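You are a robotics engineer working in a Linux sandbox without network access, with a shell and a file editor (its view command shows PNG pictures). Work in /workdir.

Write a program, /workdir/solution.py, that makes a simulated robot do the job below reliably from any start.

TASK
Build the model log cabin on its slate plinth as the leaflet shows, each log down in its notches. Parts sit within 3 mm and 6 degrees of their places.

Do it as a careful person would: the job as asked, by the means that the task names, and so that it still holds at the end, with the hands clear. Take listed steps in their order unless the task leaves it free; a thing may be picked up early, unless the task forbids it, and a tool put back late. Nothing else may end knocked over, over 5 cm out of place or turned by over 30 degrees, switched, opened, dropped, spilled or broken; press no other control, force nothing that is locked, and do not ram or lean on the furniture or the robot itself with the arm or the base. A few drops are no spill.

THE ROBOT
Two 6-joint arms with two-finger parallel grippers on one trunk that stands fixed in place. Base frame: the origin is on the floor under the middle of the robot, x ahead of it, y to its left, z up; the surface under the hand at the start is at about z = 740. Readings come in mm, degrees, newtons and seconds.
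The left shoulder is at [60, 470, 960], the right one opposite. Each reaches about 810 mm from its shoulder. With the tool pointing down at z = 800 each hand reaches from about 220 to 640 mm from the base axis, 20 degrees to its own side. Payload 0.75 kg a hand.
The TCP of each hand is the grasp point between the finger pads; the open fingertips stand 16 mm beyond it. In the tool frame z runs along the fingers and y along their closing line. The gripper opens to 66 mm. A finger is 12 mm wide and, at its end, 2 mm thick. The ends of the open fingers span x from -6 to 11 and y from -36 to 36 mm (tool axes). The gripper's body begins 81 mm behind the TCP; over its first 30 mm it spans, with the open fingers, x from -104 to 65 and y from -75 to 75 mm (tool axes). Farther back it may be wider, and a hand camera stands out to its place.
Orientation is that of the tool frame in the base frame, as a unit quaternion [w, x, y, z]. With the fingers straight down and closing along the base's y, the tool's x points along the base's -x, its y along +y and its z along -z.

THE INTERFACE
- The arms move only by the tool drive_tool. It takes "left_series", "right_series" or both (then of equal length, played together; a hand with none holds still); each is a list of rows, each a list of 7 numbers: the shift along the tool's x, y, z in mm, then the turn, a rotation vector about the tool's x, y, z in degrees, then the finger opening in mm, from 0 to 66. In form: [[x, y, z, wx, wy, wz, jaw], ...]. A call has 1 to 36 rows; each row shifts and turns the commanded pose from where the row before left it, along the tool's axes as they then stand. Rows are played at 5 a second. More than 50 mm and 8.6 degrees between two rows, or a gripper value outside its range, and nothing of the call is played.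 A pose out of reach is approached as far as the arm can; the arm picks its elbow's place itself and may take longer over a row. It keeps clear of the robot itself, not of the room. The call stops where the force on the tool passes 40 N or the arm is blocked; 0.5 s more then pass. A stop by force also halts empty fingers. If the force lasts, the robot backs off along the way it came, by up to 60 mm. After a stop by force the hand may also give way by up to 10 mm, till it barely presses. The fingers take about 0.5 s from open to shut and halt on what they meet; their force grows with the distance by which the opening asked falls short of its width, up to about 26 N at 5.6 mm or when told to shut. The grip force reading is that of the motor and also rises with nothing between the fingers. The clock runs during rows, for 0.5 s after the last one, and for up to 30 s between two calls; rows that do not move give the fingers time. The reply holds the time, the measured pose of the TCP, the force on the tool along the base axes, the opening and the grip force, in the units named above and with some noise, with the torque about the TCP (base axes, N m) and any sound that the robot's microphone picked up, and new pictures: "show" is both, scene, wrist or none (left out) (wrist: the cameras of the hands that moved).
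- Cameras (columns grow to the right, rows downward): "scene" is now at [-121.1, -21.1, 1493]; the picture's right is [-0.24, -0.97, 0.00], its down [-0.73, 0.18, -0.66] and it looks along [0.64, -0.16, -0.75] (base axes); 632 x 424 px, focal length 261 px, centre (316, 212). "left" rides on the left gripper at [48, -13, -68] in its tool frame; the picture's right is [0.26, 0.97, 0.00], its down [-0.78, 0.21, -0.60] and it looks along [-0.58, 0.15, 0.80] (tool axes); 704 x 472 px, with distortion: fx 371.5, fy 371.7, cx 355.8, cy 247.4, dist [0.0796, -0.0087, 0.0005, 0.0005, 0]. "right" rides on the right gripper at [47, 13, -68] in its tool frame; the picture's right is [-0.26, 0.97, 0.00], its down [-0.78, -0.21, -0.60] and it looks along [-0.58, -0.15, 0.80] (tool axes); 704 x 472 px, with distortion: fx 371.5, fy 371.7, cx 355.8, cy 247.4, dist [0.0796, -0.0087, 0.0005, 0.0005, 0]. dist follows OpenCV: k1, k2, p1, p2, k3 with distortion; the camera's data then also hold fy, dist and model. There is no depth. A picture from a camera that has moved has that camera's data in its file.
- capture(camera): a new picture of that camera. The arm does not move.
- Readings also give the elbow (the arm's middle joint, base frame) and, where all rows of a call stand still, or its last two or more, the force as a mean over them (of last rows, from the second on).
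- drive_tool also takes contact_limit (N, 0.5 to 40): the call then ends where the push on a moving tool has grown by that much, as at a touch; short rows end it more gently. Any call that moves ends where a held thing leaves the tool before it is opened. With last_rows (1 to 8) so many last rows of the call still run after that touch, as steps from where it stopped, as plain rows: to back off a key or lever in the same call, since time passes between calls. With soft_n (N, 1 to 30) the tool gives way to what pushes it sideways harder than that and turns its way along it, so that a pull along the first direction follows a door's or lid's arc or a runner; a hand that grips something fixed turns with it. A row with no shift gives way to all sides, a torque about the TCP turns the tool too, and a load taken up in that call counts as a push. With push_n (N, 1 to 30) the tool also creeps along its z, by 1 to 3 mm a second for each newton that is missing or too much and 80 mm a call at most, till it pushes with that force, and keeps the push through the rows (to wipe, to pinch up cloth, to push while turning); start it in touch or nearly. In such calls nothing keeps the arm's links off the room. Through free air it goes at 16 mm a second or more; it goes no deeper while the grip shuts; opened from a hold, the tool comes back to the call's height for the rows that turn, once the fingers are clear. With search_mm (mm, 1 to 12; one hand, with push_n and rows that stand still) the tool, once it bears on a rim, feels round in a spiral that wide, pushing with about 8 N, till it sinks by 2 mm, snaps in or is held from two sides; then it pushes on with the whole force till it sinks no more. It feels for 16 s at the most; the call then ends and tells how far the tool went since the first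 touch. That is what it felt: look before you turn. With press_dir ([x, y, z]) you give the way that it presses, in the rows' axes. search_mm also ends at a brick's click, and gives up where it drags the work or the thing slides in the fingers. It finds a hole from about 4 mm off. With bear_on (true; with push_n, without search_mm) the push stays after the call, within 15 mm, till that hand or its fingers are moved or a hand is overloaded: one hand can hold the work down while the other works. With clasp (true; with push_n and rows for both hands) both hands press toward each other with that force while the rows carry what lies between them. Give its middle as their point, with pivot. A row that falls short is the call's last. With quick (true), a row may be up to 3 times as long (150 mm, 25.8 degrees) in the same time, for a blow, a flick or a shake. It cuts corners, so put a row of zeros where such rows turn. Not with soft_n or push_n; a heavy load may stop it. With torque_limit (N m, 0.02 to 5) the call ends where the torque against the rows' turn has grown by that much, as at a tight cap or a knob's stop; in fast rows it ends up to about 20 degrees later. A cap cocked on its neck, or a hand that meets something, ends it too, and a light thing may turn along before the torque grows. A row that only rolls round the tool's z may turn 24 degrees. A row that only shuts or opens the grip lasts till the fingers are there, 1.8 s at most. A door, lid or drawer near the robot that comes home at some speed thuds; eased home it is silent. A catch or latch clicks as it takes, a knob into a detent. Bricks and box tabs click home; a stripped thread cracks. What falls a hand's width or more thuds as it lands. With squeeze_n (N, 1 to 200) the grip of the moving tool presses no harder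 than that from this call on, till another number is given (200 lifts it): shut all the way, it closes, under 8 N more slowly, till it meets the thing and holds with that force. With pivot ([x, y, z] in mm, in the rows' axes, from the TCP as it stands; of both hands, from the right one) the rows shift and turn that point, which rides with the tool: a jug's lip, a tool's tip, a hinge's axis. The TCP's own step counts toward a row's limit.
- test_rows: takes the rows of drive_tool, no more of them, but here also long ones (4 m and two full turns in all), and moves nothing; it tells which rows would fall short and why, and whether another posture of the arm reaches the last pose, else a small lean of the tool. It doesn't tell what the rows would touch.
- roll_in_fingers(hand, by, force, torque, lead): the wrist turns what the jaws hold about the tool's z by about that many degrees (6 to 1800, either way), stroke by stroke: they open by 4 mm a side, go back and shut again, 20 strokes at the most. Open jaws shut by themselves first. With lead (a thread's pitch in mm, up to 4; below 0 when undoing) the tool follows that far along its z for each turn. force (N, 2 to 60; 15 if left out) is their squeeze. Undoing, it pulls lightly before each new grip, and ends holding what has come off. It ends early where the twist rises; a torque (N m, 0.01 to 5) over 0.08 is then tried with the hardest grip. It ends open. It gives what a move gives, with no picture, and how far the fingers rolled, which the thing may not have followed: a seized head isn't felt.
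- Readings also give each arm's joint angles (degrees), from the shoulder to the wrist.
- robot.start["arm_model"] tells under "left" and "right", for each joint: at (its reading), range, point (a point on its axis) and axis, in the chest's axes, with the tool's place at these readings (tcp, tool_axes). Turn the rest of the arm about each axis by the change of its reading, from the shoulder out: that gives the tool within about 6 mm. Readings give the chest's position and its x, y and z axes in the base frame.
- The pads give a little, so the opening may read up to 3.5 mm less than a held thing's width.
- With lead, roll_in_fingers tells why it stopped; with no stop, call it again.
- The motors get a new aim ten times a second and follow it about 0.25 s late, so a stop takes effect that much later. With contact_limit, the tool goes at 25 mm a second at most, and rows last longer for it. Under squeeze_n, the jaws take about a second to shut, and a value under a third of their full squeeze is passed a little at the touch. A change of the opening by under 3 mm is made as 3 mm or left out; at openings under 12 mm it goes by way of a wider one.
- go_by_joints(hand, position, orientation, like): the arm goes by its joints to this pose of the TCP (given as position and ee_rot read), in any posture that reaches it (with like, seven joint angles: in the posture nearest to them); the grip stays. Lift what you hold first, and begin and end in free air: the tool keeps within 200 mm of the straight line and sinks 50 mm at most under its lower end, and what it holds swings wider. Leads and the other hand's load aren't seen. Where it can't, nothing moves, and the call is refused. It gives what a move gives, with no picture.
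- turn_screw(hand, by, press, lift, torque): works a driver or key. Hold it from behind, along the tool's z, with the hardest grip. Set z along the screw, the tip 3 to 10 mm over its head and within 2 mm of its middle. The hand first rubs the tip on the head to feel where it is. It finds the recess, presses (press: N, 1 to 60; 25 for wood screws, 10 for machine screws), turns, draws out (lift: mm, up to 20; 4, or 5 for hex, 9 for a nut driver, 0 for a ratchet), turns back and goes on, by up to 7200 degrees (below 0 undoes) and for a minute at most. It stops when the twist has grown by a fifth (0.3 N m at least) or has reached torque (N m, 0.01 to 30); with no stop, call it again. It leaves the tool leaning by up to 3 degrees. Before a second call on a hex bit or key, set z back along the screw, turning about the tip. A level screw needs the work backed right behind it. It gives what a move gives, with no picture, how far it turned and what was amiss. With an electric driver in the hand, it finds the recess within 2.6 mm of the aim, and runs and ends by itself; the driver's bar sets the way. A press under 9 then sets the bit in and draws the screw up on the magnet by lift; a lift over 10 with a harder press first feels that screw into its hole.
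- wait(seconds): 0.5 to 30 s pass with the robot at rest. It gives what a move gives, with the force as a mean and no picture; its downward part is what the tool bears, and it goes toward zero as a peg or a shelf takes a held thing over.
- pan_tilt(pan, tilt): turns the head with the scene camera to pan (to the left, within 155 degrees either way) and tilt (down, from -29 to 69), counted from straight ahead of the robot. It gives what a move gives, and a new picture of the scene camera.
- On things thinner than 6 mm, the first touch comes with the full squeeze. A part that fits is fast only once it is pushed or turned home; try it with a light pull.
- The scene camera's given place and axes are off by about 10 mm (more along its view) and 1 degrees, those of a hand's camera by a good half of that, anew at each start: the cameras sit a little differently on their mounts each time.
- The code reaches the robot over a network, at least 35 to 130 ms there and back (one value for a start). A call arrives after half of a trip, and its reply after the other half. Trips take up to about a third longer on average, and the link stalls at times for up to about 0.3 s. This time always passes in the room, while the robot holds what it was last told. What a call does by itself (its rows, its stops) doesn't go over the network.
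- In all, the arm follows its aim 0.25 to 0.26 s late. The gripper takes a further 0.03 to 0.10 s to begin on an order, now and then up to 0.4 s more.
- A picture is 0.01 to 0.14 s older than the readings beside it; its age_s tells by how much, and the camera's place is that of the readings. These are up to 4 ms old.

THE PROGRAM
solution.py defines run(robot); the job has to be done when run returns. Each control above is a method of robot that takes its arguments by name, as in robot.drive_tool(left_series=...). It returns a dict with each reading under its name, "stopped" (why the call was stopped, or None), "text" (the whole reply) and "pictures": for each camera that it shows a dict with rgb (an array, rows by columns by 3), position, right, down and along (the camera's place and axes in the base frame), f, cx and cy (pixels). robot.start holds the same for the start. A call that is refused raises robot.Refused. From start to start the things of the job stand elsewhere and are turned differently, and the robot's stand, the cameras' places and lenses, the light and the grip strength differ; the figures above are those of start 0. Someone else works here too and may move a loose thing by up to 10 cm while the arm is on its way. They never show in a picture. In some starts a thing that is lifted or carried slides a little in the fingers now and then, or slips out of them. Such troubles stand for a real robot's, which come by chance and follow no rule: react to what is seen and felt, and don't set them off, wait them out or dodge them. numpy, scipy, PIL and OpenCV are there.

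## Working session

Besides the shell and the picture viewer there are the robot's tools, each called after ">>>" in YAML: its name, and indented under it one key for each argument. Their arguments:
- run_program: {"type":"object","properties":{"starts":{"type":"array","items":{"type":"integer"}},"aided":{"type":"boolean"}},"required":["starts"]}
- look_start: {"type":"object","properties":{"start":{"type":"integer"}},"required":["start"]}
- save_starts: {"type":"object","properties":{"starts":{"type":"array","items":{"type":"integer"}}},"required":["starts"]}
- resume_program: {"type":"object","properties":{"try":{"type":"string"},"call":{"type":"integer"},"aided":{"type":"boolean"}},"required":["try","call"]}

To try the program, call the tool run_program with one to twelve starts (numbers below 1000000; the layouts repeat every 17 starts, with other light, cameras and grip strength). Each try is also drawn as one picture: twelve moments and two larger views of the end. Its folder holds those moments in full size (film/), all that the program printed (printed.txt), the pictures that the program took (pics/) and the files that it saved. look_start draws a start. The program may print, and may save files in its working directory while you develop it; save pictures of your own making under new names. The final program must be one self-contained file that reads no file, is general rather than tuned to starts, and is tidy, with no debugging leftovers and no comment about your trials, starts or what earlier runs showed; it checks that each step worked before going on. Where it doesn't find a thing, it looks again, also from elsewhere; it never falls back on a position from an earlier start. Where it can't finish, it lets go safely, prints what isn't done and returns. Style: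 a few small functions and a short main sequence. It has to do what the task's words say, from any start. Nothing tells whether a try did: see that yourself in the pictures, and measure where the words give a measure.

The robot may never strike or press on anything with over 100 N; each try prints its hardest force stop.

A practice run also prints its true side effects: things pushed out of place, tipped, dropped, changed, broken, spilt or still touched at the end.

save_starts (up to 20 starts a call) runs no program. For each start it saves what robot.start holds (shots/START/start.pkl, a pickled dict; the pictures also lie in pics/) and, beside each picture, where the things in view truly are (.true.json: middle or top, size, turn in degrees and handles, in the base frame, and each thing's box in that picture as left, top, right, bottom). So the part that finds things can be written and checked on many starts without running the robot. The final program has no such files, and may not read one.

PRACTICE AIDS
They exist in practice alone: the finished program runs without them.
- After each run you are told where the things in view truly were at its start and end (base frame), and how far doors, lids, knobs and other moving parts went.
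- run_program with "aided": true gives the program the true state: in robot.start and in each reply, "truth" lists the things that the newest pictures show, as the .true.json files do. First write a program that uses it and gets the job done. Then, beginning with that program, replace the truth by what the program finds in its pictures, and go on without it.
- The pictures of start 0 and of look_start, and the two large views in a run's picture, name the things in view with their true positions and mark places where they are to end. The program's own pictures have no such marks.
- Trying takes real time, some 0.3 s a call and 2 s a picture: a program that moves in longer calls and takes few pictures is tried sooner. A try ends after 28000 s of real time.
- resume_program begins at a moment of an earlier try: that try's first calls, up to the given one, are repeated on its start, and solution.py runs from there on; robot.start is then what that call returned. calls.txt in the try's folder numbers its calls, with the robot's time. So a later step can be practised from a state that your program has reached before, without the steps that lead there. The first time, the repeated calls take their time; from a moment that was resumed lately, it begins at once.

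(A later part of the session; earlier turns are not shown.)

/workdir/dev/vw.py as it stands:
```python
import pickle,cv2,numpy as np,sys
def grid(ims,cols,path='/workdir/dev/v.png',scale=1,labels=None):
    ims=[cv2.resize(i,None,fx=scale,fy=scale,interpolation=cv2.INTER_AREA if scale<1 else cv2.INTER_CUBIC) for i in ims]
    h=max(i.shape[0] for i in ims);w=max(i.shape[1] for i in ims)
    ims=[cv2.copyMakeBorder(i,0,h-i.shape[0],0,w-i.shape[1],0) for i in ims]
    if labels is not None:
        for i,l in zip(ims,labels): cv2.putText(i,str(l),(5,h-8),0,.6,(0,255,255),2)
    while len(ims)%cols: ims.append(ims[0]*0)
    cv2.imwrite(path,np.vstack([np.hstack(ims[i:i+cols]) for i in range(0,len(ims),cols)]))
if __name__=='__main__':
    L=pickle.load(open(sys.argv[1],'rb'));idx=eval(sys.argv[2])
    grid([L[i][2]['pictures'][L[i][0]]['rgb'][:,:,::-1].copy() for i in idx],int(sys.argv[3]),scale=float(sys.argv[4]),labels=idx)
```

```bash
cd /workdir/src; cat g_planning.py h_skills.py
```

```text
# ---------------------------------------------------------------- choosing grips

HOPELESS = 90.  # no plan may cost more


def crowding(gaps):
    return np.maximum(3 - gaps, 0) ** 2 / 3


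def back(T, distance):
    return T @ pose(-distance * Z)


def raised(T, height):
    return pose(height * Z) @ T


def access(bench, arm, tools, jaws, things):
    """What it costs to work at each tool pose with the jaws that wide, among these things."""
    q = arm.solve(np.array([tools, back(tools, 25), back(tools, 60), raised(tools, 50)]))
    cost = strain(q).max(0) + 3 * (1 + tools[..., 2, 2])
    cost[(cost > 25) | (tools[..., 2, 2] > .3)] = np.inf
    for jaw in np.unique(jaws):
        k = np.isfinite(cost) & (jaws == jaw)
        if k.any():
            cost[k] += crowding(np.min([bench.gaps(arm, p[k], jaw, things=things) for p in q[:3]], 0)).sum(-1)
    return cost


@cache
def passing(kind):
    """What it costs to take a part in each way (second and third index) out of each grip (first index)."""
    balls = np.array([hand_balls(width) for width in kind.widths])
    centres, radii = apply(kind.tools, balls[..., :3]), balls[0, :, 3]
    gaps = np.array([between(centres, radii, holder, radii) for holder in centres[0]])
    facing = np.einsum('gi,sti->gst', kind.tools[0, :, :3, 2], kind.tools[..., :3, 2])
    return np.where(gaps > 2, 8 + kind.costs + crowding(gaps - 5) + 2 * np.maximum(facing + .6, 0) ** 2, np.inf)


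def prospects(bench, part, seat):
    """For each arm and grip, what it costs to get the part to its seat: at once, and by way of the other hand."""
    kind, things = part.kind, [t for t in bench.things if t is not part]
    direct = {arm: access(bench, arm, seat @ kind.tools, kind.widths + 16, things).min(0) for arm in bench.arms}
    onward = {arm: np.inf for arm in bench.arms}
    for _ in range(3):
        onward = {bench.other(arm): (passing(kind) + np.minimum(direct[arm], onward[arm])).min((1, 2)) for arm in bench.arms}
    return direct, onward


def plan_pick(bench, parts, seat):
    """The best of these parts to pick, with the arm (its jaws set), the grip and the tool's pose in the part's frame.
    A log or gable may be taken a little canted, as the fingers turn it square."""
    kind, options = parts[0].kind, []
    cants = (np.arange(-21, 22, 7) if kind.paint == LOG else np.zeros(1))[:, None, None]
    tools = nudge(kind.tools @ pose(PAD), cants[..., None] * np.r_[0 * X, X]) @ pose(-PAD)
    for part in parts:
        direct, onward = prospects(bench, part, seat)
        floor = Thing(ROOM[0].kind, pose((apply(part.T, kind.corners)[:, 2].min() - TABLE) * Z))
        for arm, more in itertools.product(bench.arms, (16, 7)):
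            cost = (access(bench, arm, part.T @ tools, kind.widths + more, [floor, *bench.things])
                    + np.minimum(direct[arm], onward[arm]) + kind.costs + (cants / 6) ** 2 + 14 / more)
            for k in zip(*np.unravel_index(np.argsort(cost, None)[:40], cost.shape)):
                options.append((cost[k], part, arm, k[2], kind.widths[k[2]] + more, tools[k]))
    for cost, part, arm, grip, jaw, tool in sorted((o for o in options if o[0] < HOPELESS), key=lambda o: o[0]):
        if abs(arm.jaw - jaw) > 1:
            arm.set_jaw(jaw)
        if arm.allows([arm.solve(pose(-2 * X) @ back(part.T @ tool, d)) for d in (60, 30, -3)]):
            P('plan', arm.name, kind.name, part.T[:3, 3], 'cost %.1f grip %d jaw %.0f' % (cost, grip, jaw), arm.solve(part.T @ tool), (part.T @ tool)[:3, 2], 'cant %.0f' % norm(offset(tool, kind.tools[:, grip])[:, 3:], axis=1).min()) ##
            return part, arm, grip, tool
    raise Failed(f'there is no way to grip the {kind.name}')


def plan_pass(bench, giver, worth):
    """The giver's posture for handing its part over, the taker's grip, and the taker's pose in the part's frame."""
    taker, kind, options = bench.other(giver), giver.load.kind, []
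    costs = passing(kind)[giver.grip] + worth
    places = pose(RANDOM.uniform((300, -90, 840), (420, 90, 1000), (4000, 3)), Rotation.random(4000, RANDOM).as_matrix())
    q = giver.solve(places)
    ease = (np.maximum(strain(q), strain(giver.solve(back(places, 80)))) + (places[:, 2, 3] - TABLE) / 40
            + np.abs(q - giver.q).max(1) / 100)
    k = np.argsort(ease)[:700]
    k = k[bench.gaps(giver, q[k], 50, True).min(1) > 20]
    for twin, grip in zip(*np.unravel_index(np.argsort(costs, None)[:16], costs.shape)):
        tools = places[k] @ giver.hold @ kind.tools[twin, grip]
        p = taker.solve(np.array([tools, back(tools, 90)]))
        cost = costs[twin, grip] + ease[k] + strain(p).max(0) + np.abs(p[0] - taker.q).max(1) / 100 + np.ptp(p, axis=0).max(1) / 30
        options += [(cost[j], q[k[j]], p[:, j], grip, kind.tools[twin, grip]) for j in np.argsort(cost)[:20]]
    things = [t for t in bench.things if t is not giver.load]
    for cost, q, p, grip, tool in sorted(options, key=lambda o: o[0]):
        if cost < HOPELESS and bench.gaps(taker, p, 50, things=things).min() > 20:
            P('pass', 'cost %.1f grip %d' % (cost, grip), q, p[0], giver.tool(q)[:3, 3]) ##
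            return q, grip, tool
    raise Failed(f'there is no way to hand the {kind.name} over')


# ---------------------------------------------------------------- handling the parts

SLIDING = np.array([1, 0, 1, 0, 1, 0])  # the ways in which a part can shift and turn between the fingers
PEG = 8  # a part that goes deeper than this into its seat fits it closely


def lag(owed, step, gone):
    """How far the aim has run ahead since the tool last followed it freely."""
    return 0 if gone > max(.6 * step, .8) else max(owed + step - gone, 0)


def steer(arm, goal, way, stride, within=np.inf, point=PAD, press=12):
    """Creeps along the way, in steps that shrink to the stride, till a point of the tool is at the goal and that nearly
    in line, or till the aim has run press mm ahead. Returns how far the tool stays short."""
    (ahead, off), owed = arm.to_go(goal, way, point), 0
    for _ in range(20):
        if owed > press or ahead < .25 * stride + .3 and norm(off[:3]) < within:
            break
        step, before = np.clip(ahead, 0, max(stride, .35 * ahead)), ahead
        arm.creep(step * way, off, point)
        ahead, off = arm.to_go(goal, way, point)
        owed, within = lag(owed, step, before - ahead), within + .2 * (step < 1)
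        P('    creep %.1f -> %.1f owed %.1f' % (step, ahead, owed), off) ##
    return ahead


def withdraw(arm, way, distance, slowly=10):
    """Moves away in a straight line, slowly for the first mm."""
    start = arm.pose
    arm.take_up_slack(way)
    steer(arm, pose(slowly * way) @ start, way, 3)
    if steer(arm, pose(distance * way) @ start, way, distance / 2, press=20) > 20:
        raise Failed(f'the {arm.name} hand does not come free')


def sink(arm, target, touch):
    """Lowers the load to the target till the aim runs touch mm ahead of it. A peg that catches on the rim feels round
    in a spiral till it goes in, and then keeps to that line; other parts would drag the cabin along, and stop."""
    entry, point, goal = arm.load.kind.entry, arm.hold[:3, 3], target @ inv(arm.hold)
    arm.take_up_slack(-Z)
    steer(arm, raised(goal, entry + 7), -Z, 3, 1.2, point)
    ahead, owed, caught, aside, inside = arm.to_go(goal, -Z, point)[0], 0, 0, 0 * X, entry < PEG
    for _ in range(90):
        limit = touch if ahead < entry + 2.5 else 8
        caught = caught + 1 if owed > limit else caught * (entry > PEG)
        if ahead < -2 or caught > (2 if entry < PEG else 40) or owed > limit and ahead < entry / 4:
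            break
        if owed > limit and not inside:
            aside = rot(140 * caught ** .5 * Z) @ X * .35 * (caught - 1) ** .5
        step, before = np.clip(limit + .5 - owed, .1, 1.4), ahead
        arm.creep(-step * Z, arm.to_go(pose(aside) @ goal, -Z, point)[1], point)
        ahead, off = arm.to_go(goal, -Z, point)
        owed = lag(owed, step, before - ahead)
        if ahead < entry - 4 and not inside:
            aside, inside = -off[:3], True
        P('    sink %.1f -> %.1f owed %.1f caught %d' % (step, ahead, owed, caught), off, aside[:2], Rec.last[arm.name + '_wrist_force']) ##
    P('  SUNK %.1f caught %d' % (ahead, caught), arm.to_go(goal, -Z, point)[1]) ##


def slid(hold, slide):
    return nudge(pose(PAD), slide * SLIDING) @ pose(-PAD) @ hold


def grasp(arm, part, grip, tool, T):
    """Goes in along the fingers to the part, which is at T, shuts them, and checks that they hold it."""
    goal, width = T @ tool, part.kind.widths[grip]
    arm.take_up_slack(goal[:3, 2])
    steer(arm, back(goal, 20), goal[:3, 2], 8, 1.5)
    if steer(arm, goal, goal[:3, 2], 3, press=7) < 4:
        arm.set_jaw(0)
    P('  gap', arm.gap, width) ##
    if not -4.5 < arm.gap - width < 3:
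        let_go(arm, max(arm.gap, width + 8), 60)
        raise Failed(f'the fingers missed the {part.kind.name}')
    usual, holds = inv(part.kind.tools[0, grip]), inv(arm.pose) @ T @ part.kind.alike
    hold = holds[apart(part.kind, holds, usual).argmin()]
    arm.load, arm.grip, arm.hold = part, grip, slid(usual, offset(hold @ inv(usual) @ pose(PAD), pose(PAD)))


def let_go(arm, jaw, distance):
    arm.load = None
    arm.set_jaw(jaw)
    withdraw(arm, -arm.pose[:3, 2], distance)


def refit_load(arm, views, things, tries, unsure=()):
    """Finds from the views how the load sits in the fingers, also trying whether it has slid. An unsure view's own
    place is fitted along with it."""
    part, tool, fits = arm.load, views[0].tool, []
    unknowns = {part: doubt([5, .3, 3, 1, 4, .6], tool[:3, :3])} | {view: doubt([2.5] * 3 + [.5] * 3 + [.2]) for view in unsure}
    while len(fits) < tries and (len(fits) < 4 or max(f[0] for f in fits) < SEEN):
        part.T = tool @ slid(arm.hold, RANDOM.normal(0, [6, 0, 3, 0, 10, 0]) * bool(fits))
        for view in unsure:
            view.error = np.zeros(7)
        share = fit(views, things, unknowns, [(14, 8), (6, 4), (3, 2), (1.2,)], [part])[part]
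        fits.append((share - apart(part.kind, part.T, tool @ arm.hold) / 250, part.T, views[-1].error))
    share, part.T, views[-1].error = max(fits, key=lambda f: f[0])
    P('  hold %.2f %.2f' % (fits[0][0], share), offset(inv(tool) @ part.T, arm.hold), *(v.error for v in unsure), 'call', Rec.n) ##
    if share < .25:
        raise Failed(f'the {part.kind.name} does not show in the hand')
    arm.hold = inv(tool) @ part.T


def pick(bench, parts, seat):
    """Picks one of these parts up; returns the arm that holds it."""
    for _ in range(4):
        part, arm, grip, tool = plan_pick(bench, parts, seat)
        bench.travel(arm, arm.solve(back(part.T @ tool, 60)))
        before = part.T
        share = try_sides(part, [bench.snap(arm)], bench.things, 8, LEVEL if settle(part) else FREE)
        P('  seen %.2f' % share, offset(part.T, before), 'call', Rec.n) ##
        if share < SEEN - .1:
            break
        if apart(part.kind, part.T @ part.kind.alike, before).min() < 6:
            grasp(arm, part, grip, tool, part.T)
            withdraw(arm, Z, 50, part.kind.entry + 4)
            return arm
        bench.travel(arm, arm.home)
    raise Failed(f'the {part.kind.name} is not where it was')


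def hand_over(bench, giver, worth):
    """Passes the part to the other hand; returns that arm."""
    taker, part = bench.other(giver), giver.load
    posture, grip, tool = plan_pass(bench, giver, worth)
    bench.travel(giver, posture)
    taker.jaw = part.kind.widths[grip] + 20
    bench.travel(taker, taker.solve(back(part.T @ tool, 90)))
    taker.move([taker.solve(back(part.T @ tool, 55))])
    own, facing = bench.snap(giver), bench.snap(taker)
    reckoned = facing.T
    refit_load(giver, [own, facing], bench.things, 20, [facing])
    grasp(taker, part, grip, tool, reckoned @ inv(facing.T) @ part.T)
    let_go(giver, giver.gap + 20, 80)
    bench.travel(giver, giver.home)
    return taker


def rise(kind, T, seat):
    """How far the highest corner stands above its place."""
    return (apply(T, kind.corners) - apply(seat, kind.corners))[:, 2].max()


def bearing_seat(bench, step):
    """The step's seat as the parts that bear it now stand, with the play in the notches used to bring it home."""
    kind, seat, bearers = STEPS[step].kind, bench.seat(step), STEPS[step].bearers
    drifts = [bench.built[s].T @ inv(bench.seat(s)) for s in bearers]
    if len(drifts) < 2:
        return drifts[0] @ seat if drifts else seat
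    spots = apply(seat, np.clip(apply(inv(seat), [bench.seat(s)[:3, 3] for s in bearers]), kind.low, kind.high))
    moves, levers = np.array([apply(*pair) for pair in zip(drifts, spots)]) - spots, spots - spots.mean(0)
    drift = LEVEL * np.r_[moves.mean(0), np.degrees(np.cross(levers, moves).sum(0)) / (levers ** 2).sum()]
    return nudge(seat, drift - np.clip(drift, -.4, .4))


def take_aim(bench, step, twin, side_view, tries):
    """From the carrying hand's own view and the other's from the side, finds how the part sits in the fingers, and
    where its seat and its place in the leaflet are as that arm reckons."""
    arm = bench.other(side_view.arm)
    view, cabin = bench.snap(arm), [bench.plinth, *bench.built.values()]
    reckoned, views = view.T, {view: doubt([1.2, 1.2, 1, .25, .25, .3, .2]), side_view: doubt([5, 5, 5, 1, 1, 1, .2])}
    share = fit([side_view], bench.things, {side_view: views[side_view]}, [(14, 8), (6, 4), (3, 2)], cabin[:1])[bench.plinth]
    if share < .35:
        raise Failed('the plinth is not where it was')
    bearers = {bench.built[s]: doubt(.5 * LEVEL) for s in STEPS[step].bearers}
    fit(views, bench.things, views | bearers, [(5, 3), (3, 2), (1.2,)], cabin)
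    P('  cabin %.2f' % share, view.error[:6], side_view.error[:6]) ##
    shift = reckoned @ inv(view.T)
    side_view.error[:6] = offset(shift @ side_view.T, side_view.arm.camera(side_view.q, side_view.arm.error))
    refit_load(arm, [view, side_view], bench.things, tries)
    seats = shift @ np.array([bearing_seat(bench, step), bench.seat(step)]) @ twin
    P('  aim: vs nominal', offset(arm.hold, inv(arm.load.kind.tools[0, arm.grip])), 'seat', inplinth(bench, seats[0], seats[1]), 'part', inplinth(bench, arm.load.T, seats[1]), 'rise %.1f' % rise(arm.load.kind, arm.load.T, seats[0])) ##
    return seats


def place(bench, arm, step):
    """Sets the held part into its seat, draws the cabin straight with it if need be, and lets go once it is seen to
    be down."""
    part, kind, seat, other = arm.load, arm.load.kind, bench.seat(step), bench.other(arm)
    jaw, things = kind.widths[arm.grip] + 16, [t for t in bench.things if t is not part]
    twin = kind.alike[access(bench, arm, seat @ kind.alike @ inv(arm.hold), jaw, things).argmin()]
    bench.travel(arm, arm.solve(raised(seat @ twin, kind.entry + 36) @ inv(arm.hold)))
    sights = np.vstack([apply(t.T, t.kind.skin[0][:40]) for t in (part, bench.plinth)])
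    for side_view in bench.look(sights, (230, 270, 320, 380), [s * arm.pose[:3, 1] + .4 * Z for s in (1, -1)], [other]):
        P('  watch', other.q, arm.pose[:3, :3].T @ (side_view.T[:3, 3] - part.middle)) ##
        for touch in (2.3, 3.5, 4.7):
            sink(arm, take_aim(bench, step, twin, side_view, 20)[0], touch)
            seat, true_place = take_aim(bench, step, twin, bench.snap(other), 1)
            if rise(kind, part.T, seat) < 1.8 + kind.entry / 4:
                if norm((part.T - true_place)[:2, 3]) > 1.5 and STEPS[step].bearers:
                    steer(arm, raised(true_place, -5) @ inv(arm.hold), Z, 1, .3, arm.hold[:3, 3])
                    P('  STRAIGHTENED', inplinth(bench, part.T, true_place)) ##
                let_go(arm, jaw, 45)
                part.T = part.T @ inv(twin)
                return
            withdraw(arm, Z, 36, 6)
            side_view = bench.snap(other)
    raise Failed(f'the {kind.name} does not go in')


def put_down(bench, arm):
    """Lays the held part on a free spot of the table."""
    kind, n = arm.load.kind, 3000
    R = rot(RANDOM.uniform(0, 360, (n, 1)) * Z) @ RANDOM.choice(kind.rests, n) @ RANDOM.choice(kind.alike, n)[:, :3, :3]
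    spots = RANDOM.uniform((270, -400, FLOORS[2]), (520, 400, FLOORS[2]), (n, 3)) + bench.plinth.T[1, 3] * Y
    tools = pose(spots - (R[:, 2] @ kind.corners.T).min(1)[:, None] * Z, R) @ inv(arm.hold)
    cost = strain(arm.solve(np.array([tools, raised(tools, 40)]))).max(0) + 6 * (1 + tools[:, 2, 2])
    k = np.argsort(cost)[:400]
    gaps = bench.gaps(arm, arm.solve(tools[k]), arm.gap + 16, True)
    tool = tools[k[np.argmin(cost[k] + crowding(gaps).sum(1) + np.maximum(30 - gaps, 0).sum(1) / 3)]]
    bench.travel(arm, arm.solve(raised(tool, 40)))
    arm.take_up_slack(-Z)
    steer(arm, tool, -Z, 8)
    steer(arm, raised(tool, -20), -Z, 3, press=7)
    let_go(arm, arm.gap + 16, 45)
```

```bash
cd /workdir/src; cat i_main.py x_rec.py x_near.py build.py ed.py
```

```text
# ---------------------------------------------------------------- the job

def get_ready(bench):
    """Brings both arms home and finds how their cameras sit and tint."""
    for arm in bench.arms[::-1]:
        arm.jaw = 30.
        arm.move([arm.home])
        arm.resync()
        fit_mount(bench.snap(arm))


def inspect(bench, step, fresh=False):
    """Looks at a built part, and at its fellow in the course, from three sides; strikes off what is out of place."""
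    steps = [s for s in bench.built if STEPS[s].kind is STEPS[step].kind and STEPS[s].bearers == STEPS[step].bearers]
    middle, size = np.mean([bench.built[s].middle for s in steps], 0), STEPS[step].kind.size
    views = [view for bearing in ((-150, -90, -30) if STEPS[step].kind is DOOR else (-150, -30, 90))
             for view in bench.look(middle, 130 + .6 * size, bench.plinth.T[:3, :3] @ side(bearing, 35))]
    unknowns = ({bench.built[s]: doubt(3 * FREE) for s in steps} | {bench.built[s]: doubt(LEVEL) for s in STEPS[step].bearers}
                | {view: doubt([1, 1, 1, .3, .3, .3, .2]) for view in views})
    shares = fit(views, bench.things, unknowns, [(6, 4), (3, 2), (1.2,)], [bench.plinth, *(t for t in bench.things if t in unknowns)])
    if shares[bench.plinth] < .35:
        raise Failed('the plinth is not where it was')
    for s in steps:
        part, ideal = bench.built[s], Thing(STEPS[s].kind, bench.seat(s))
        P('INSPECT', s, part.kind.name, '%.2f %.2f' % (shares[part], shares[bench.plinth]), offset(inv(bench.plinth.T) @ part.T, STEPS[s].seat), 'off %.1f rise %.1f' % (norm(part.middle - ideal.middle), rise(part.kind, part.T, ideal.T)), 'call', Rec.n) ##
        limit = 2.8 if fresh and s == step else 7
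        if shares[part] < SEEN - .15 or norm(part.middle - ideal.middle) > limit or rise(part.kind, part.T, ideal.T) > 2.8:
            del bench.built[s]


def build(bench, step):
    """Fetches the step's part, unless a hand holds it already, and sets it in its place on the parts that bear it."""
    kind, seat = STEPS[step].kind, bench.seat(step)
    P('STEP', step, kind.name, 'call', Rec.n, 'time', Rec.time, 'cpu %.0f' % time.process_time(), time.strftime('%X')) ##
    arm = next((arm for arm in bench.arms if arm.load), None) or pick(bench, clear_site(bench, kind), seat)
    part = arm.load
    direct, onward = prospects(bench, part, seat)
    while direct[arm][arm.grip] > onward[arm][arm.grip]:
        taker = bench.other(arm)
        arm = hand_over(bench, arm, np.minimum(direct[taker], onward[taker]))
    place(bench, arm, step)
    bench.built[step] = part
    count = len(bench.built)
    inspect(bench, step, True)
    if len(bench.built) < count:
        raise Failed(f'a {kind.name} is out of place')
    bench.go_home()


def clear_site(bench, kind):
    """Takes away what has strayed onto the cabin; returns the parts of this kind to choose from."""
    strays = sorted((t for t in bench.loose if norm((t.middle - bench.plinth.T[:3, 3])[:2]) < 90), key=lambda t: t.middle[2])
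    while strays and [t.kind for t in strays] != [kind]:
        put_down(bench, pick(bench, strays[-1:], strays.pop().T))
    parts = strays or [t for t in bench.loose if t.kind is kind]
    if not parts:
        raise Failed(f'no {kind.name} is to be seen')
    return parts


def stand_back(bench):
    """Brings both arms home from wherever they stopped, the empty hands first."""
    for arm in sorted(bench.arms, key=lambda arm: bool(arm.load)):
        with suppress(Failed, bench.robot.Refused):
            arm.set_jaw(0 if arm.load else arm.gap + 8)
        if not arm.at_home and bench.leeway(arm, arm.q).min() < 14:
            with suppress(Failed, bench.robot.Refused):
                withdraw(arm, Z if arm.load else -arm.pose[:3, 2], 45)
        with suppress(Failed, bench.robot.Refused):
            arm.resync()
        with suppress(Failed, bench.robot.Refused):
            bench.travel(arm, arm.home)


def review(bench, strict=False):
    """Inspects every part that nothing rests on."""
    count = len(bench.built)
    for step in set(bench.built).difference(*(STEPS[s].bearers for s in bench.built)):
        if step in bench.built:
            inspect(bench, step)
    if strict and len(bench.built) < count:
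        raise Failed('a part has come out of place')


def recover(bench, patient):
    """Gets back to a known state. A part that is still held stays in the hand, if patient."""
    loaded = [arm for arm in bench.arms if arm.load]
    if not (loaded and patient):
        for arm in loaded:
            put_down(bench, arm)
        check_plinth(bench)
        review(bench)
        survey(bench)


def assemble(bench):
    """Builds step by step, and starts afresh from what there is after each trouble."""
    troubles = []
    while len(troubles) < 20 and troubles.count(len(bench.built)) < 7:
        try:
            if troubles:
                stand_back(bench)
            if not bench.things:
                get_ready(bench)
                survey(bench, take_bearings(bench))
            elif troubles:
                recover(bench, troubles.count(troubles[-1]) % 3 > 0)
            while len(bench.built) < len(STEPS):
                checkpoint(bench) ##
                build(bench, min(set(range(len(STEPS))) - set(bench.built)))
            return review(bench, True)
        except (Failed, ValueError, bench.robot.Refused) as trouble:
            P('TROUBLE', trouble, 'call', Rec.n, '' if isinstance(trouble, Failed) else traceback.format_exc()) ##
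            print(f'Trouble: {trouble}')
            troubles.append(len(bench.built))
            if len(troubles) >= TROUBLES or troubles.count(troubles[-1]) >= 4: return ##


def finish(bench):
    """Lays down what is still held, clears the hands and tells what is left to do."""
    stand_back(bench)
    for arm in bench.arms:
        if arm.load:
            with suppress(Failed, bench.robot.Refused):
                put_down(bench, arm)
            stand_back(bench)
    left = [step.kind.name for k, step in enumerate(STEPS) if k not in bench.built]
    print('Not in place: ' + ', '.join(left) if left else 'The cabin is built.')
    P('END', left, 'call', Rec.n) ##


def run(robot):
    robot = Rec(robot) ##
    bench = Bench(robot)
    assemble(bench)
    finish(bench)


import pickle, time, os, traceback
cv2.setNumThreads(1)
np.set_printoptions(suppress=True, linewidth=200, precision=2)
_OUT = None
TROUBLES = 9
def P(*a):
    global _OUT
    _OUT = _OUT or open('out.txt', 'w')
    print(*a, file=_OUT, flush=True)
class Rec:
    n = time = 0
    def __init__(s, robot):
        s.r = robot; s.start = robot.start; s.Refused = robot.Refused; s.f = open('rec.pkl', 'wb'); s.put('start', {}, s.start)
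    def put(s, name, k, r):
        r = dict(r); r['pictures'] = {c: dict(p, rgb=cv2.imencode('.png', p['rgb'])[1]) for c, p in r.get('pictures', {}).items()}
        if name == 'capture':
            os.makedirs('st', exist_ok=True); pickle.dump(r.pop('pictures')[k['camera']] | dict(name=k['camera']), open('st/%d.pic' % Rec.n, 'wb'))
        pickle.dump((name, k, r), s.f); s.f.flush()
    def __getattr__(s, name):
        def call(**k):
            r = getattr(s.r, name)(**k); Rec.n += 1; Rec.last = r; Rec.time = r.get('time', Rec.time); s.put(name, k, r); return r
        return call
NAMED = {k.name: k for k in KINDS + list(STANDS.values())}
FIXED = dict(r0=ROOM[0], r1=ROOM[1], unseen=UNSEEN)
class Pk(pickle.Pickler):
    def persistent_id(s, o):
        if isinstance(o, Kind): return o.name
        if isinstance(o, Rec): return 'robot'
        if o is ROOM: return 'room'
        if isinstance(o, list) and o and getattr(o[0], 'ndim', 0) == 3: return 'colours'
        if isinstance(o, Thing) and o in FIXED.values(): return next(k for k in FIXED if FIXED[k] is o)
        if isinstance(o, type) and o.__name__ in ('Bench', 'Arm', 'Thing', 'View'): return o.__name__
def checkpoint(bench):
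    Pk(open('bench_%d.pkl' % Rec.n, 'wb')).dump(bench)
def note(bench):
    os.makedirs('st', exist_ok=True); Pk(open('st/%d.pkl' % Rec.n, 'wb')).dump(bench)
def restore(path, robot):
    u = type('U', (pickle.Unpickler,), dict(persistent_load=lambda s, k: (NAMED | FIXED | dict(colours=[0] * 6, robot=robot, room=ROOM, Bench=Bench, Arm=Arm, Thing=Thing, View=View))[k]))
    return u(open(path, 'rb')).load()
def inplinth(bench, A, B):
    return offset(inv(bench.plinth.T) @ A, inv(bench.plinth.T) @ B)

def low_steps(courses):
    steps, eaves = [], SILL + courses * COURSE + .7
    steps = STEPS[:2 * courses]; n = len(steps); down = pose((courses - 6) * COURSE * Z)
    return steps + [Step(s.kind, down @ s.seat, [b - 12 + n - (b > 12) for b in s.bearers]) for s in STEPS[13:18]]
STEPS[:] = low_steps(2)
TROUBLES = 4
_clear = clear_site
def clear_site(bench, kind):
    return [min(_clear(bench, kind), key=lambda t: t.T[0, 3])]
"""build.py [final | extra files...]: concatenates the sources; lines ending in ## are dev-only."""
import sys,glob,os
os.chdir(os.path.dirname(os.path.abspath(__file__)))
s=''.join(open(f).read() for f in sorted(glob.glob('[a-w]_*.py')))
if sys.argv[1:]==['final']:
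    s=''.join(l for l in s.splitlines(True) if not l.rstrip().endswith('##'))
elif sys.argv[1:2]==['resume']:
    s+=open('x_rec.py').read()+'''
def run(robot):
    Rec.n = %s
    assemble(restore('/workdir/runs/%s/bench_%s.pkl', Rec(robot)))
'''%(sys.argv[3],sys.argv[2],sys.argv[3])+''.join(open(f).read() for f in sys.argv[4:])
else:
    s+=''.join(open(f).read() for f in ['x_rec.py']+sys.argv[1:])
compile(s,'solution.py','exec');open('../solution.py','w').write(s);print(s.count('\n'),'lines')
import os;os.chdir('/workdir/src')
def sub(f,a,b,n=1):
    s=open(f).read();assert s.count(a)>=1,(f,a);open(f,'w').write(s.replace(a,b) if n==0 else s.replace(a,b,n))
def cut(f,a,b,new):
    s=open(f).read();i=s.index(a);j=s.index(b,i) if b else len(s);open(f,'w').write(s[:i]+new+s[j:])
```

```bash
cd /workdir/dev; cat off.py score.py t39.py; ls ../runs | tail -20; df -h /workdir | tail -1
```

```text
import sys,pickle,json,types,time;sys.path.insert(0,'/workdir')
import solution as S
from solution import *
from vw import grid
S.P=print
def records(run):
    f=open(f'/workdir/runs/{run}/rec.pkl','rb')
    while True:
        try: name,k,r=pickle.load(f)
        except EOFError: return
        for p in r.get('pictures',{}).values(): p['rgb']=cv2.imdecode(p['rgb'],1)
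        yield name,k,r
def truth(n):
    return [({'cabin plinth':PLINTH,'long log':LONG,'short log':SHORT,'gable':GABLE}[x['name']],np.array(x['centre']),x['yaw']) for x in json.load(open(f'/workdir/shots/{n%17}/pics/000_scene.true.json'))['things']]
def draw(v,things,k=1):
    im=cv2.resize(np.clip(v.rgb[:,:,::-1]*1.15,0,255).astype(np.uint8),None,fx=k,fy=k,interpolation=cv2.INTER_CUBIC);sc=v.scene(things)
    for t in sc:
        p,o,a,b=v.outline(t,sc)
        for uv,m,m2 in zip(v.pixels(p),a,b): cv2.circle(im,tuple(np.round(((uv+.5)*k-.5)*8).astype(int).tolist()),6,(0,255,0) if m!=m2 else (255,128,0),-1,cv2.LINE_AA,3)
    return im
def pics(run):
    return {i:r['pictures'][k['camera']] for i,(n,k,r) in enumerate(records(run)) if n=='capture'}
import glob,os
def rebuild(run,calls,at=None):
    """views at these calls from the checkpoints"""
    cps=sorted(int(f.split('_')[-1][:-4]) for f in glob.glob(f'/workdir/runs/{run}/bench_*.pkl'));B={};out={}
    f=open(f'/workdir/runs/{run}/rec.pkl','rb')
    for i in range(max(calls)+1):
        n,k,r=pickle.load(f)
        if 'left_ee_rot' in r: last=r
        if i in calls and n=='capture':
            c=at or max([c for c in cps if c<i] or cps[:1])
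            if c not in B: B[c]=restore(f'/workdir/runs/{run}/bench_{c}.pkl',None)
            b=B[c];[a.read(last) for a in b.arms];a=b.arms[k['camera']=='left'];p=r['pictures'][a.name];p['rgb']=cv2.imdecode(p['rgb'],1)
            out[i]=b,View(p,a,b.other(a))
    return out

def view_at(run,n):
    b=restore(f'/workdir/runs/{run}/st/{n}.pkl',None);p=pickle.load(open(f'/workdir/runs/{run}/st/{n}.pic','rb'));p['rgb']=cv2.imdecode(p['rgb'],1)
    a=b.arms[p['name']=='left'];return b,View(p,a,b.other(a))
def shots(run): return sorted(int(os.path.basename(f)[:-4]) for f in glob.glob(f'/workdir/runs/{run}/st/*.pic'))
"""score.py RUNPREFIX: summary per run: troubles, my final estimates, true errors (aided)"""
import sys,re,glob,pickle,numpy as np
def truth_errors(d):
    try: f=open(d+'/rec.pkl','rb')
    except OSError: return ''
    T=[]
    try:
        while True:
            n,k,r=pickle.load(f)
            if n=='capture' and 'truth' in r: T.append(r['truth'])
    except Exception: pass
    if not T: return ''
    seats={}
    for c in range(1,7):
        for j,s in enumerate((1,-1)): seats[2*c-2+j]=('short log',58*s,0,756.65+10*c,90) if c%2 else ('long log',0,40.15*s,756.65+10*c,0)
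    seats|={12:('door',0,-58.7,786,0),13:('gable',58,0,840,90),14:('gable',-58,0,840,90),15:('long log',0,0,851.6,0),16:('roof',0,0,858,0),17:('chimney',52,0,900.3,0),18:('flag',-97.1,-84.4,823,None)}
    out={}
    for t in T:
        p=[x for x in t if 'plinth' in x['name']]
        if not p: continue
        p=p[0];a=np.radians(p['yaw']);R=np.array([[np.cos(a),np.sin(a),0],[-np.sin(a),np.cos(a),0],[0,0,1]])
        for s,(name,x,y,z,yaw) in seats.items():
            for o in t:
                if name in o['name']:
                    e=R@(np.array(o['centre'])-[*p['centre'][:2],0])-[x,y+12.3,z]
                    if np.linalg.norm(e)<9: out[s]=(np.linalg.norm(e),0 if yaw is None else abs((o['yaw']-p['yaw']-yaw+45)%90-45),o['tilt'],e)
    return 'TRUE '+' '.join('%.1f'%out[s][0] if s in out else '-' for s in range(19))+' | yaw<=%d tilt<=%d'%(max(o[1] for o in out.values()),max(min(o[2],abs(180-o[2])) for o in out.values())) if out else ''
for d in sorted(glob.glob('/workdir/runs/%s*'%sys.argv[1]),key=lambda s:(s.split('_')[0],int(s.split('start')[-1]))):
    L=open(d+'/out.txt').read().splitlines();off={};step=-1;tr=[];retry=[];sunk=0
    for l in L:
        if l.startswith('STEP'): step=int(l.split()[1]);sunk=0
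        if l.startswith('INSPECT'): off[int(l.split()[1])]=float(re.search(r'off (\S+)',l)[1])
        if l.startswith('TROUBLE'): tr.append('%d:%s'%(step,l[8:].replace('the ','').strip()[:70]))
        if 'SUNK' in l:
            sunk+=1
            if sunk>1: retry.append(step)
    print(d.split('/')[-1],'L%d'%(int(d.split('start')[-1])%17),L[-1][:60],'| retries',retry,'| straightened',sum('STRAIGHT' in l for l in L),'| passes',sum(l.startswith('pass') for l in L))
    print('   MINE',' '.join('%.1f'%off[s] if s in off else '-' for s in range(19)))
    t=truth_errors(d)
    if t: print('  ',t)
    if tr: print('  ',' ; '.join(tr))
import sys;sys.path.insert(0,'/workdir/dev')
from off import *
run=sys.argv[1];V={n:view_at(run,n) for n in eval(sys.argv[2])}
grid([draw(v,b.things) for b,v in V.values()],int(sys.argv[3]),scale=float(sys.argv[4]),labels=list(V))
019_start7
019_start8
020_start8
021_start8
022_start8
023_start6
024_start13
024_start8
025_start17
025_start18
025_start19
025_start20
025_start21
025_start22
025_start23
025_start24
025_start26
025_start28
025_start29
025_start31
/dev/vda        252G  5.0G   77G   7% /
```

```bash
cd /workdir/runs/025_start21; grep -n "STEP 6 " -A75 out.txt | cut -c1-170
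```

```text
421:STEP 6 long log call 459 time 653.7 cpu 148 20:54:25
422-plan right long log [327.59 188.27 758.65] cost 8.6 grip 49 jaw 36 [ 64.65  75.47  32.25  15.23  44.13 -32.92] [ 0.02  0.5  -0.87] cant 0
423-  sides long log [0.72 0.72 0.66 0.71] [-4.42 -3.63 -3.4  -3.6 ] [ 1.    0.71 -0.   -0.71] 0
424-  seen 0.72 [-0.11 -1.12 -0.    0.   -0.   -0.02] call 463
425-    slack [ 0.  1. -1.] [-0.06 -0.18 -1.78 -0.02  0.06 -0.01] [321.66 115.31 821.24]
426-    slack [ 0.  1. -1.] [-0.09 -0.09 -1.95 -0.07  0.23  0.13] [321.36 115.4  819.44]
427-    slack [ 0.  0. -1.] [-0.06 -0.29 -1.73 -0.23  0.2   0.32] [321.96 116.51 819.53]
428-    creep 13.3 -> 25.6 owed 0.0 [-2.29  2.83  1.57  0.5   0.09  0.23]
429-    creep 9.0 -> 16.5 owed 0.0 [-1.45  1.43  0.79  0.33  0.12  0.15]
430-    creep 8.0 -> 8.8 owed 0.0 [-0.78  0.31  0.16 -0.09 -0.13  0.16]
431-    creep 8.0 -> 0.0 owed 0.0 [-0.59  0.14  0.07 -0.08 -0.28  0.11]
432-    creep 7.0 -> 13.0 owed 0.0 [-0.15  0.05  0.03 -0.16 -0.28 -0.23]
433-    creep 4.6 -> 8.8 owed 0.0 [-0.79 -0.32 -0.21 -0.26 -0.21 -0.14]
434-    creep 3.1 -> 5.1 owed 0.0 [-0.13 -0.12 -0.07 -0.09 -0.21 -0.14]
435-    creep 3.0 -> 2.6 owed 0.0 [-0.28  0.26  0.14 -0.09 -0.21 -0.14]
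436-    creep 2.6 -> 0.2 owed 0.0 [-0.73  0.28  0.14 -0.09 -0.21 -0.14]
437-  gap 18.9 19.7
438-    slack [-0. -1.  0.] [ 0.34 -1.35 -1.54 -0.01  0.2   0.16] [327.01 149.67 772.47]
439-    slack [-0. -1.  0.] [ 0.36 -1.59 -1.47 -0.11 -0.13  0.34] [326.49 149.27 772.8 ]
440-    slack [-0. -1.  0.] [ 0.31 -1.78 -1.28  0.27  0.16  0.18] [327.72 150.77 775.04]
441-    slack [-0. -1.  0.] [ 0.22 -1.88 -1.53  0.54  0.38 -0.18] [327.54 150.76 775.41]
442-    creep 3.0 -> 1.7 owed 0.0 [-0.12 -1.45  0.   -0.15  0.24 -0.28]
443-    creep 1.7 -> -0.5 owed 0.0 [-0.16 -1.26  0.   -0.17  0.38 -0.16]
444-    creep 25.0 -> 19.8 owed 0.0 [ 1.5   0.53  0.    0.41 -0.5   0.24]
445-    creep 19.8 -> 0.2 owed 0.0 [ 0.94 -1.1   0.    0.18 -0.38  0.06]
446-  watch [-86.74  46.35  54.66  39.14  59.11 -68.91] [-205.35  336.42  -45.1 ]
447-  cabin 0.75 [ 0.25  0.02  0.06 -0.01  0.02 -0.01] [-0.28 -0.97  1.46  0.11  0.07  0.19]
448-  hold 0.60 0.60 [-0.75  0.04  0.2  -0.02 -0.69 -0.31] call 488
449-  aim: vs nominal [ 0.6   0.04 -0.09 -0.02 -0.11 -0.31] seat [ 0.    0.25  0.   -0.    0.   -0.27] part [ 2.14 -2.34 39.7  -0.14  0.29  0.63] rise 40.1
450-    slack [-0.  1.  0.] [ 0.14 -0.14 -0.52  0.64 -0.14  0.02] [ 487.95 -261.49  847.53]
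451-    creep 9.4 -> 17.6 owed 0.0 [-1.06  2.54  0.   -0.03  0.01  0.09]
452-    creep 6.1 -> 11.4 owed 0.0 [-1.18  0.26  0.   -0.02  0.01  0.1 ]
453-    creep 4.0 -> 7.6 owed 0.0 [-0.4   0.15  0.   -0.02  0.01  0.11]
454-    creep 3.0 -> 4.5 owed 0.0 [-0.85  0.22  0.   -0.11  0.05  0.3 ]
455-    creep 3.0 -> 1.7 owed 0.0 [-0.07 -0.18  0.   -0.11  0.06  0.3 ]
456-    creep 1.7 -> -1.1 owed 0.0 [ 0.38 -0.49  0.   -0.11 -0.06  0.11]
457-    sink 1.4 -> 9.7 owed 0.7 caught 0 [ 0.15 -0.17  0.   -0.03  0.02  0.13] [0. 0.] [0.4, -0.8, 1.5]
458-    sink 1.4 -> 8.0 owed 0.0 caught 0 [ 0.44 -0.27  0.   -0.03  0.07 -0.02] [0. 0.] [0.8, 0.6, 2.2]
459-    sink 1.4 -> 5.6 owed 0.0 caught 0 [ 0.95 -0.4   0.   -0.11 -0.01 -0.03] [0. 0.] [0.4, -0.1, 2.1]
460-    sink 1.4 -> 5.2 owed 0.9 caught 0 [ 0.62 -0.27  0.   -0.03  0.07 -0.01] [0. 0.] [0.7, 1.1, 2.4]
461-    sink 1.4 -> 4.1 owed 0.0 caught 0 [ 0.54 -0.3   0.   -0.11 -0.01 -0.03] [0. 0.] [1.3, -0.1, 2.2]
462-    sink 1.4 -> 2.3 owed 0.0 caught 0 [ 0.88 -0.38  0.   -0.03 -0.13  0.11] [0. 0.] [-1.6, 0.3, 1.6]
463-    sink 1.4 -> 1.3 owed 0.0 caught 0 [ 0.33 -0.4   0.   -0.11 -0.01 -0.02] [0. 0.] [0.3, -0.9, 1.8]
464-    sink 1.4 -> 0.9 owed 1.0 caught 0 [ 0.33 -0.7   0.   -0.11 -0.01 -0.02] [0. 0.] [-1.2, -0.6, 2.9]
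465-    sink 1.4 -> 0.3 owed 1.8 caught 0 [ 0.51 -0.64  0.   -0.28  0.04 -0.18] [0. 0.] [0.0, -0.1, 3.1]
466-    sink 1.0 -> 0.1 owed 2.6 caught 0 [ 0.46 -0.75  0.   -0.3   0.02 -0.1 ] [0. 0.] [-3.4, -0.3, 5.1]
467-  SUNK 0.1 caught 1 [ 0.46 -0.75  0.   -0.3   0.02 -0.1 ]
468-  cabin 0.74 [ 0.4   0.48 -0.13  0.11 -0.16  0.13] [-0.71 -1.22  1.14  0.16 -0.05  0.19]
469-  hold 0.67 0.67 [ 0.23 -0.02 -0.02  0.03 -0.29  0.09] call 507
470-  aim: vs nominal [ 0.83  0.03 -0.11  0.01 -0.4  -0.22] seat [ 0.    0.13 -0.    0.   -0.   -0.31] part [-1.13 -0.15  0.09  0.2   0.7  -0.12] rise 1.1
471-    slack [-1. -1.  0.] [-0.08 -1.36 -0.53  0.22 -0.2   0.18] [ 489.07 -258.67  807.53]
472-    slack [-1. -1.  0.] [-0.17 -1.56 -0.58  0.51 -0.04 -0.12] [ 489.35 -259.67  807.3 ]
473-    slack [-1. -1.  0.] [-0.32 -1.6  -0.59  0.4   0.17 -0.06] [ 490.56 -259.28  809.08]
474-    slack [-1. -0.  0.] [-0.35 -1.59 -0.62  0.32  0.05  0.05] [ 490.36 -259.67  809.19]
475-    creep 3.0 -> 5.1 owed 0.0 [-0.08  0.36  0.21  0.07 -0.08 -0.03]
476-    creep 3.0 -> 1.1 owed 0.0 [-0.92 -0.67 -0.39 -0.01  0.24 -0.29]
477-    creep 1.1 -> 0.5 owed 0.5 [-1.12 -0.59 -0.34 -0.01  0.24 -0.29]
478-    creep 22.5 -> 12.2 owed 0.0 [-1.8  -1.1  -0.64 -0.12  0.04  0.12]
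479-    creep 12.2 -> -0.2 owed 0.0 [-1.    0.14  0.08 -0.14  0.05  0.1 ]
480-INSPECT 6 long log 0.75 0.79 [-1.28  0.03  0.06 -0.02 -0.03 -0.56] off 1.3 rise 0.1 call 524
481-STEP 7 long log call 525 time 752.5 cpu 152 20:56:01
482-plan left long log [380.01 186.28 760.81] cost 11.9 grip 85 jaw 36 [-47.35  45.86  86.83   2.66  44.01  45.98] [ 0.03 -0.02 -1.  ] cant 0
483-  sides long log [0.81 0.81 0.67 0.8 ] [-5.2  -4.2  -4.33 -4.35] [ 1.    0.63 -0.03 -0.74] 0
484-  seen 0.81 [-0.21  0.36 -2.16  1.4   1.75 -0.09] call 529
485-    slack [-0.  1.  0.] [ 0.12 -0.51 -0.51 -0.15 -0.27  0.84] [374.26 148.96 831.82]
486-    creep 15.4 -> 28.9 owed 0.0 [ 3.47 -0.83  0.    0.41  0.64  0.31]
487-    creep 10.1 -> 18.8 owed 0.0 [ 0.34  0.5   0.   -0.08  0.01  0.3 ]
488-    creep 8.0 -> 12.0 owed 0.0 [-0.89  1.94 -0.    0.14  0.26  0.18]
489-    creep 8.0 -> 3.8 owed 0.0 [-1.4   1.92 -0.    0.13 -0.05  0.08]
490-    creep 3.8 -> 2.8 owed 2.8 [-1.88  2.12 -0.    0.37  0.2   0.07]
491-    creep 2.8 -> -1.0 owed 0.0 [-0.82  1.17 -0.    0.36  0.21  0.04]
492-    creep 6.7 -> 12.6 owed 0.0 [-0.19  0.31 -0.    0.34  0.23  0.01]
493-    creep 4.4 -> 8.0 owed 0.0 [-0.1  -0.7  -0.   -0.    0.25 -0.  ]
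494-    creep 3.0 -> 5.1 owed 0.0 [-0.26 -0.43 -0.    0.07  0.34 -0.02]
495-    creep 3.0 -> 1.5 owed 0.0 [ 0.18 -0.97  0.   -0.18  0.1  -0.11]
496-    creep 1.5 -> -0.6 owed 0.0 [ 0.81 -1.04  0.   -0.11 -0.14 -0.19]
```

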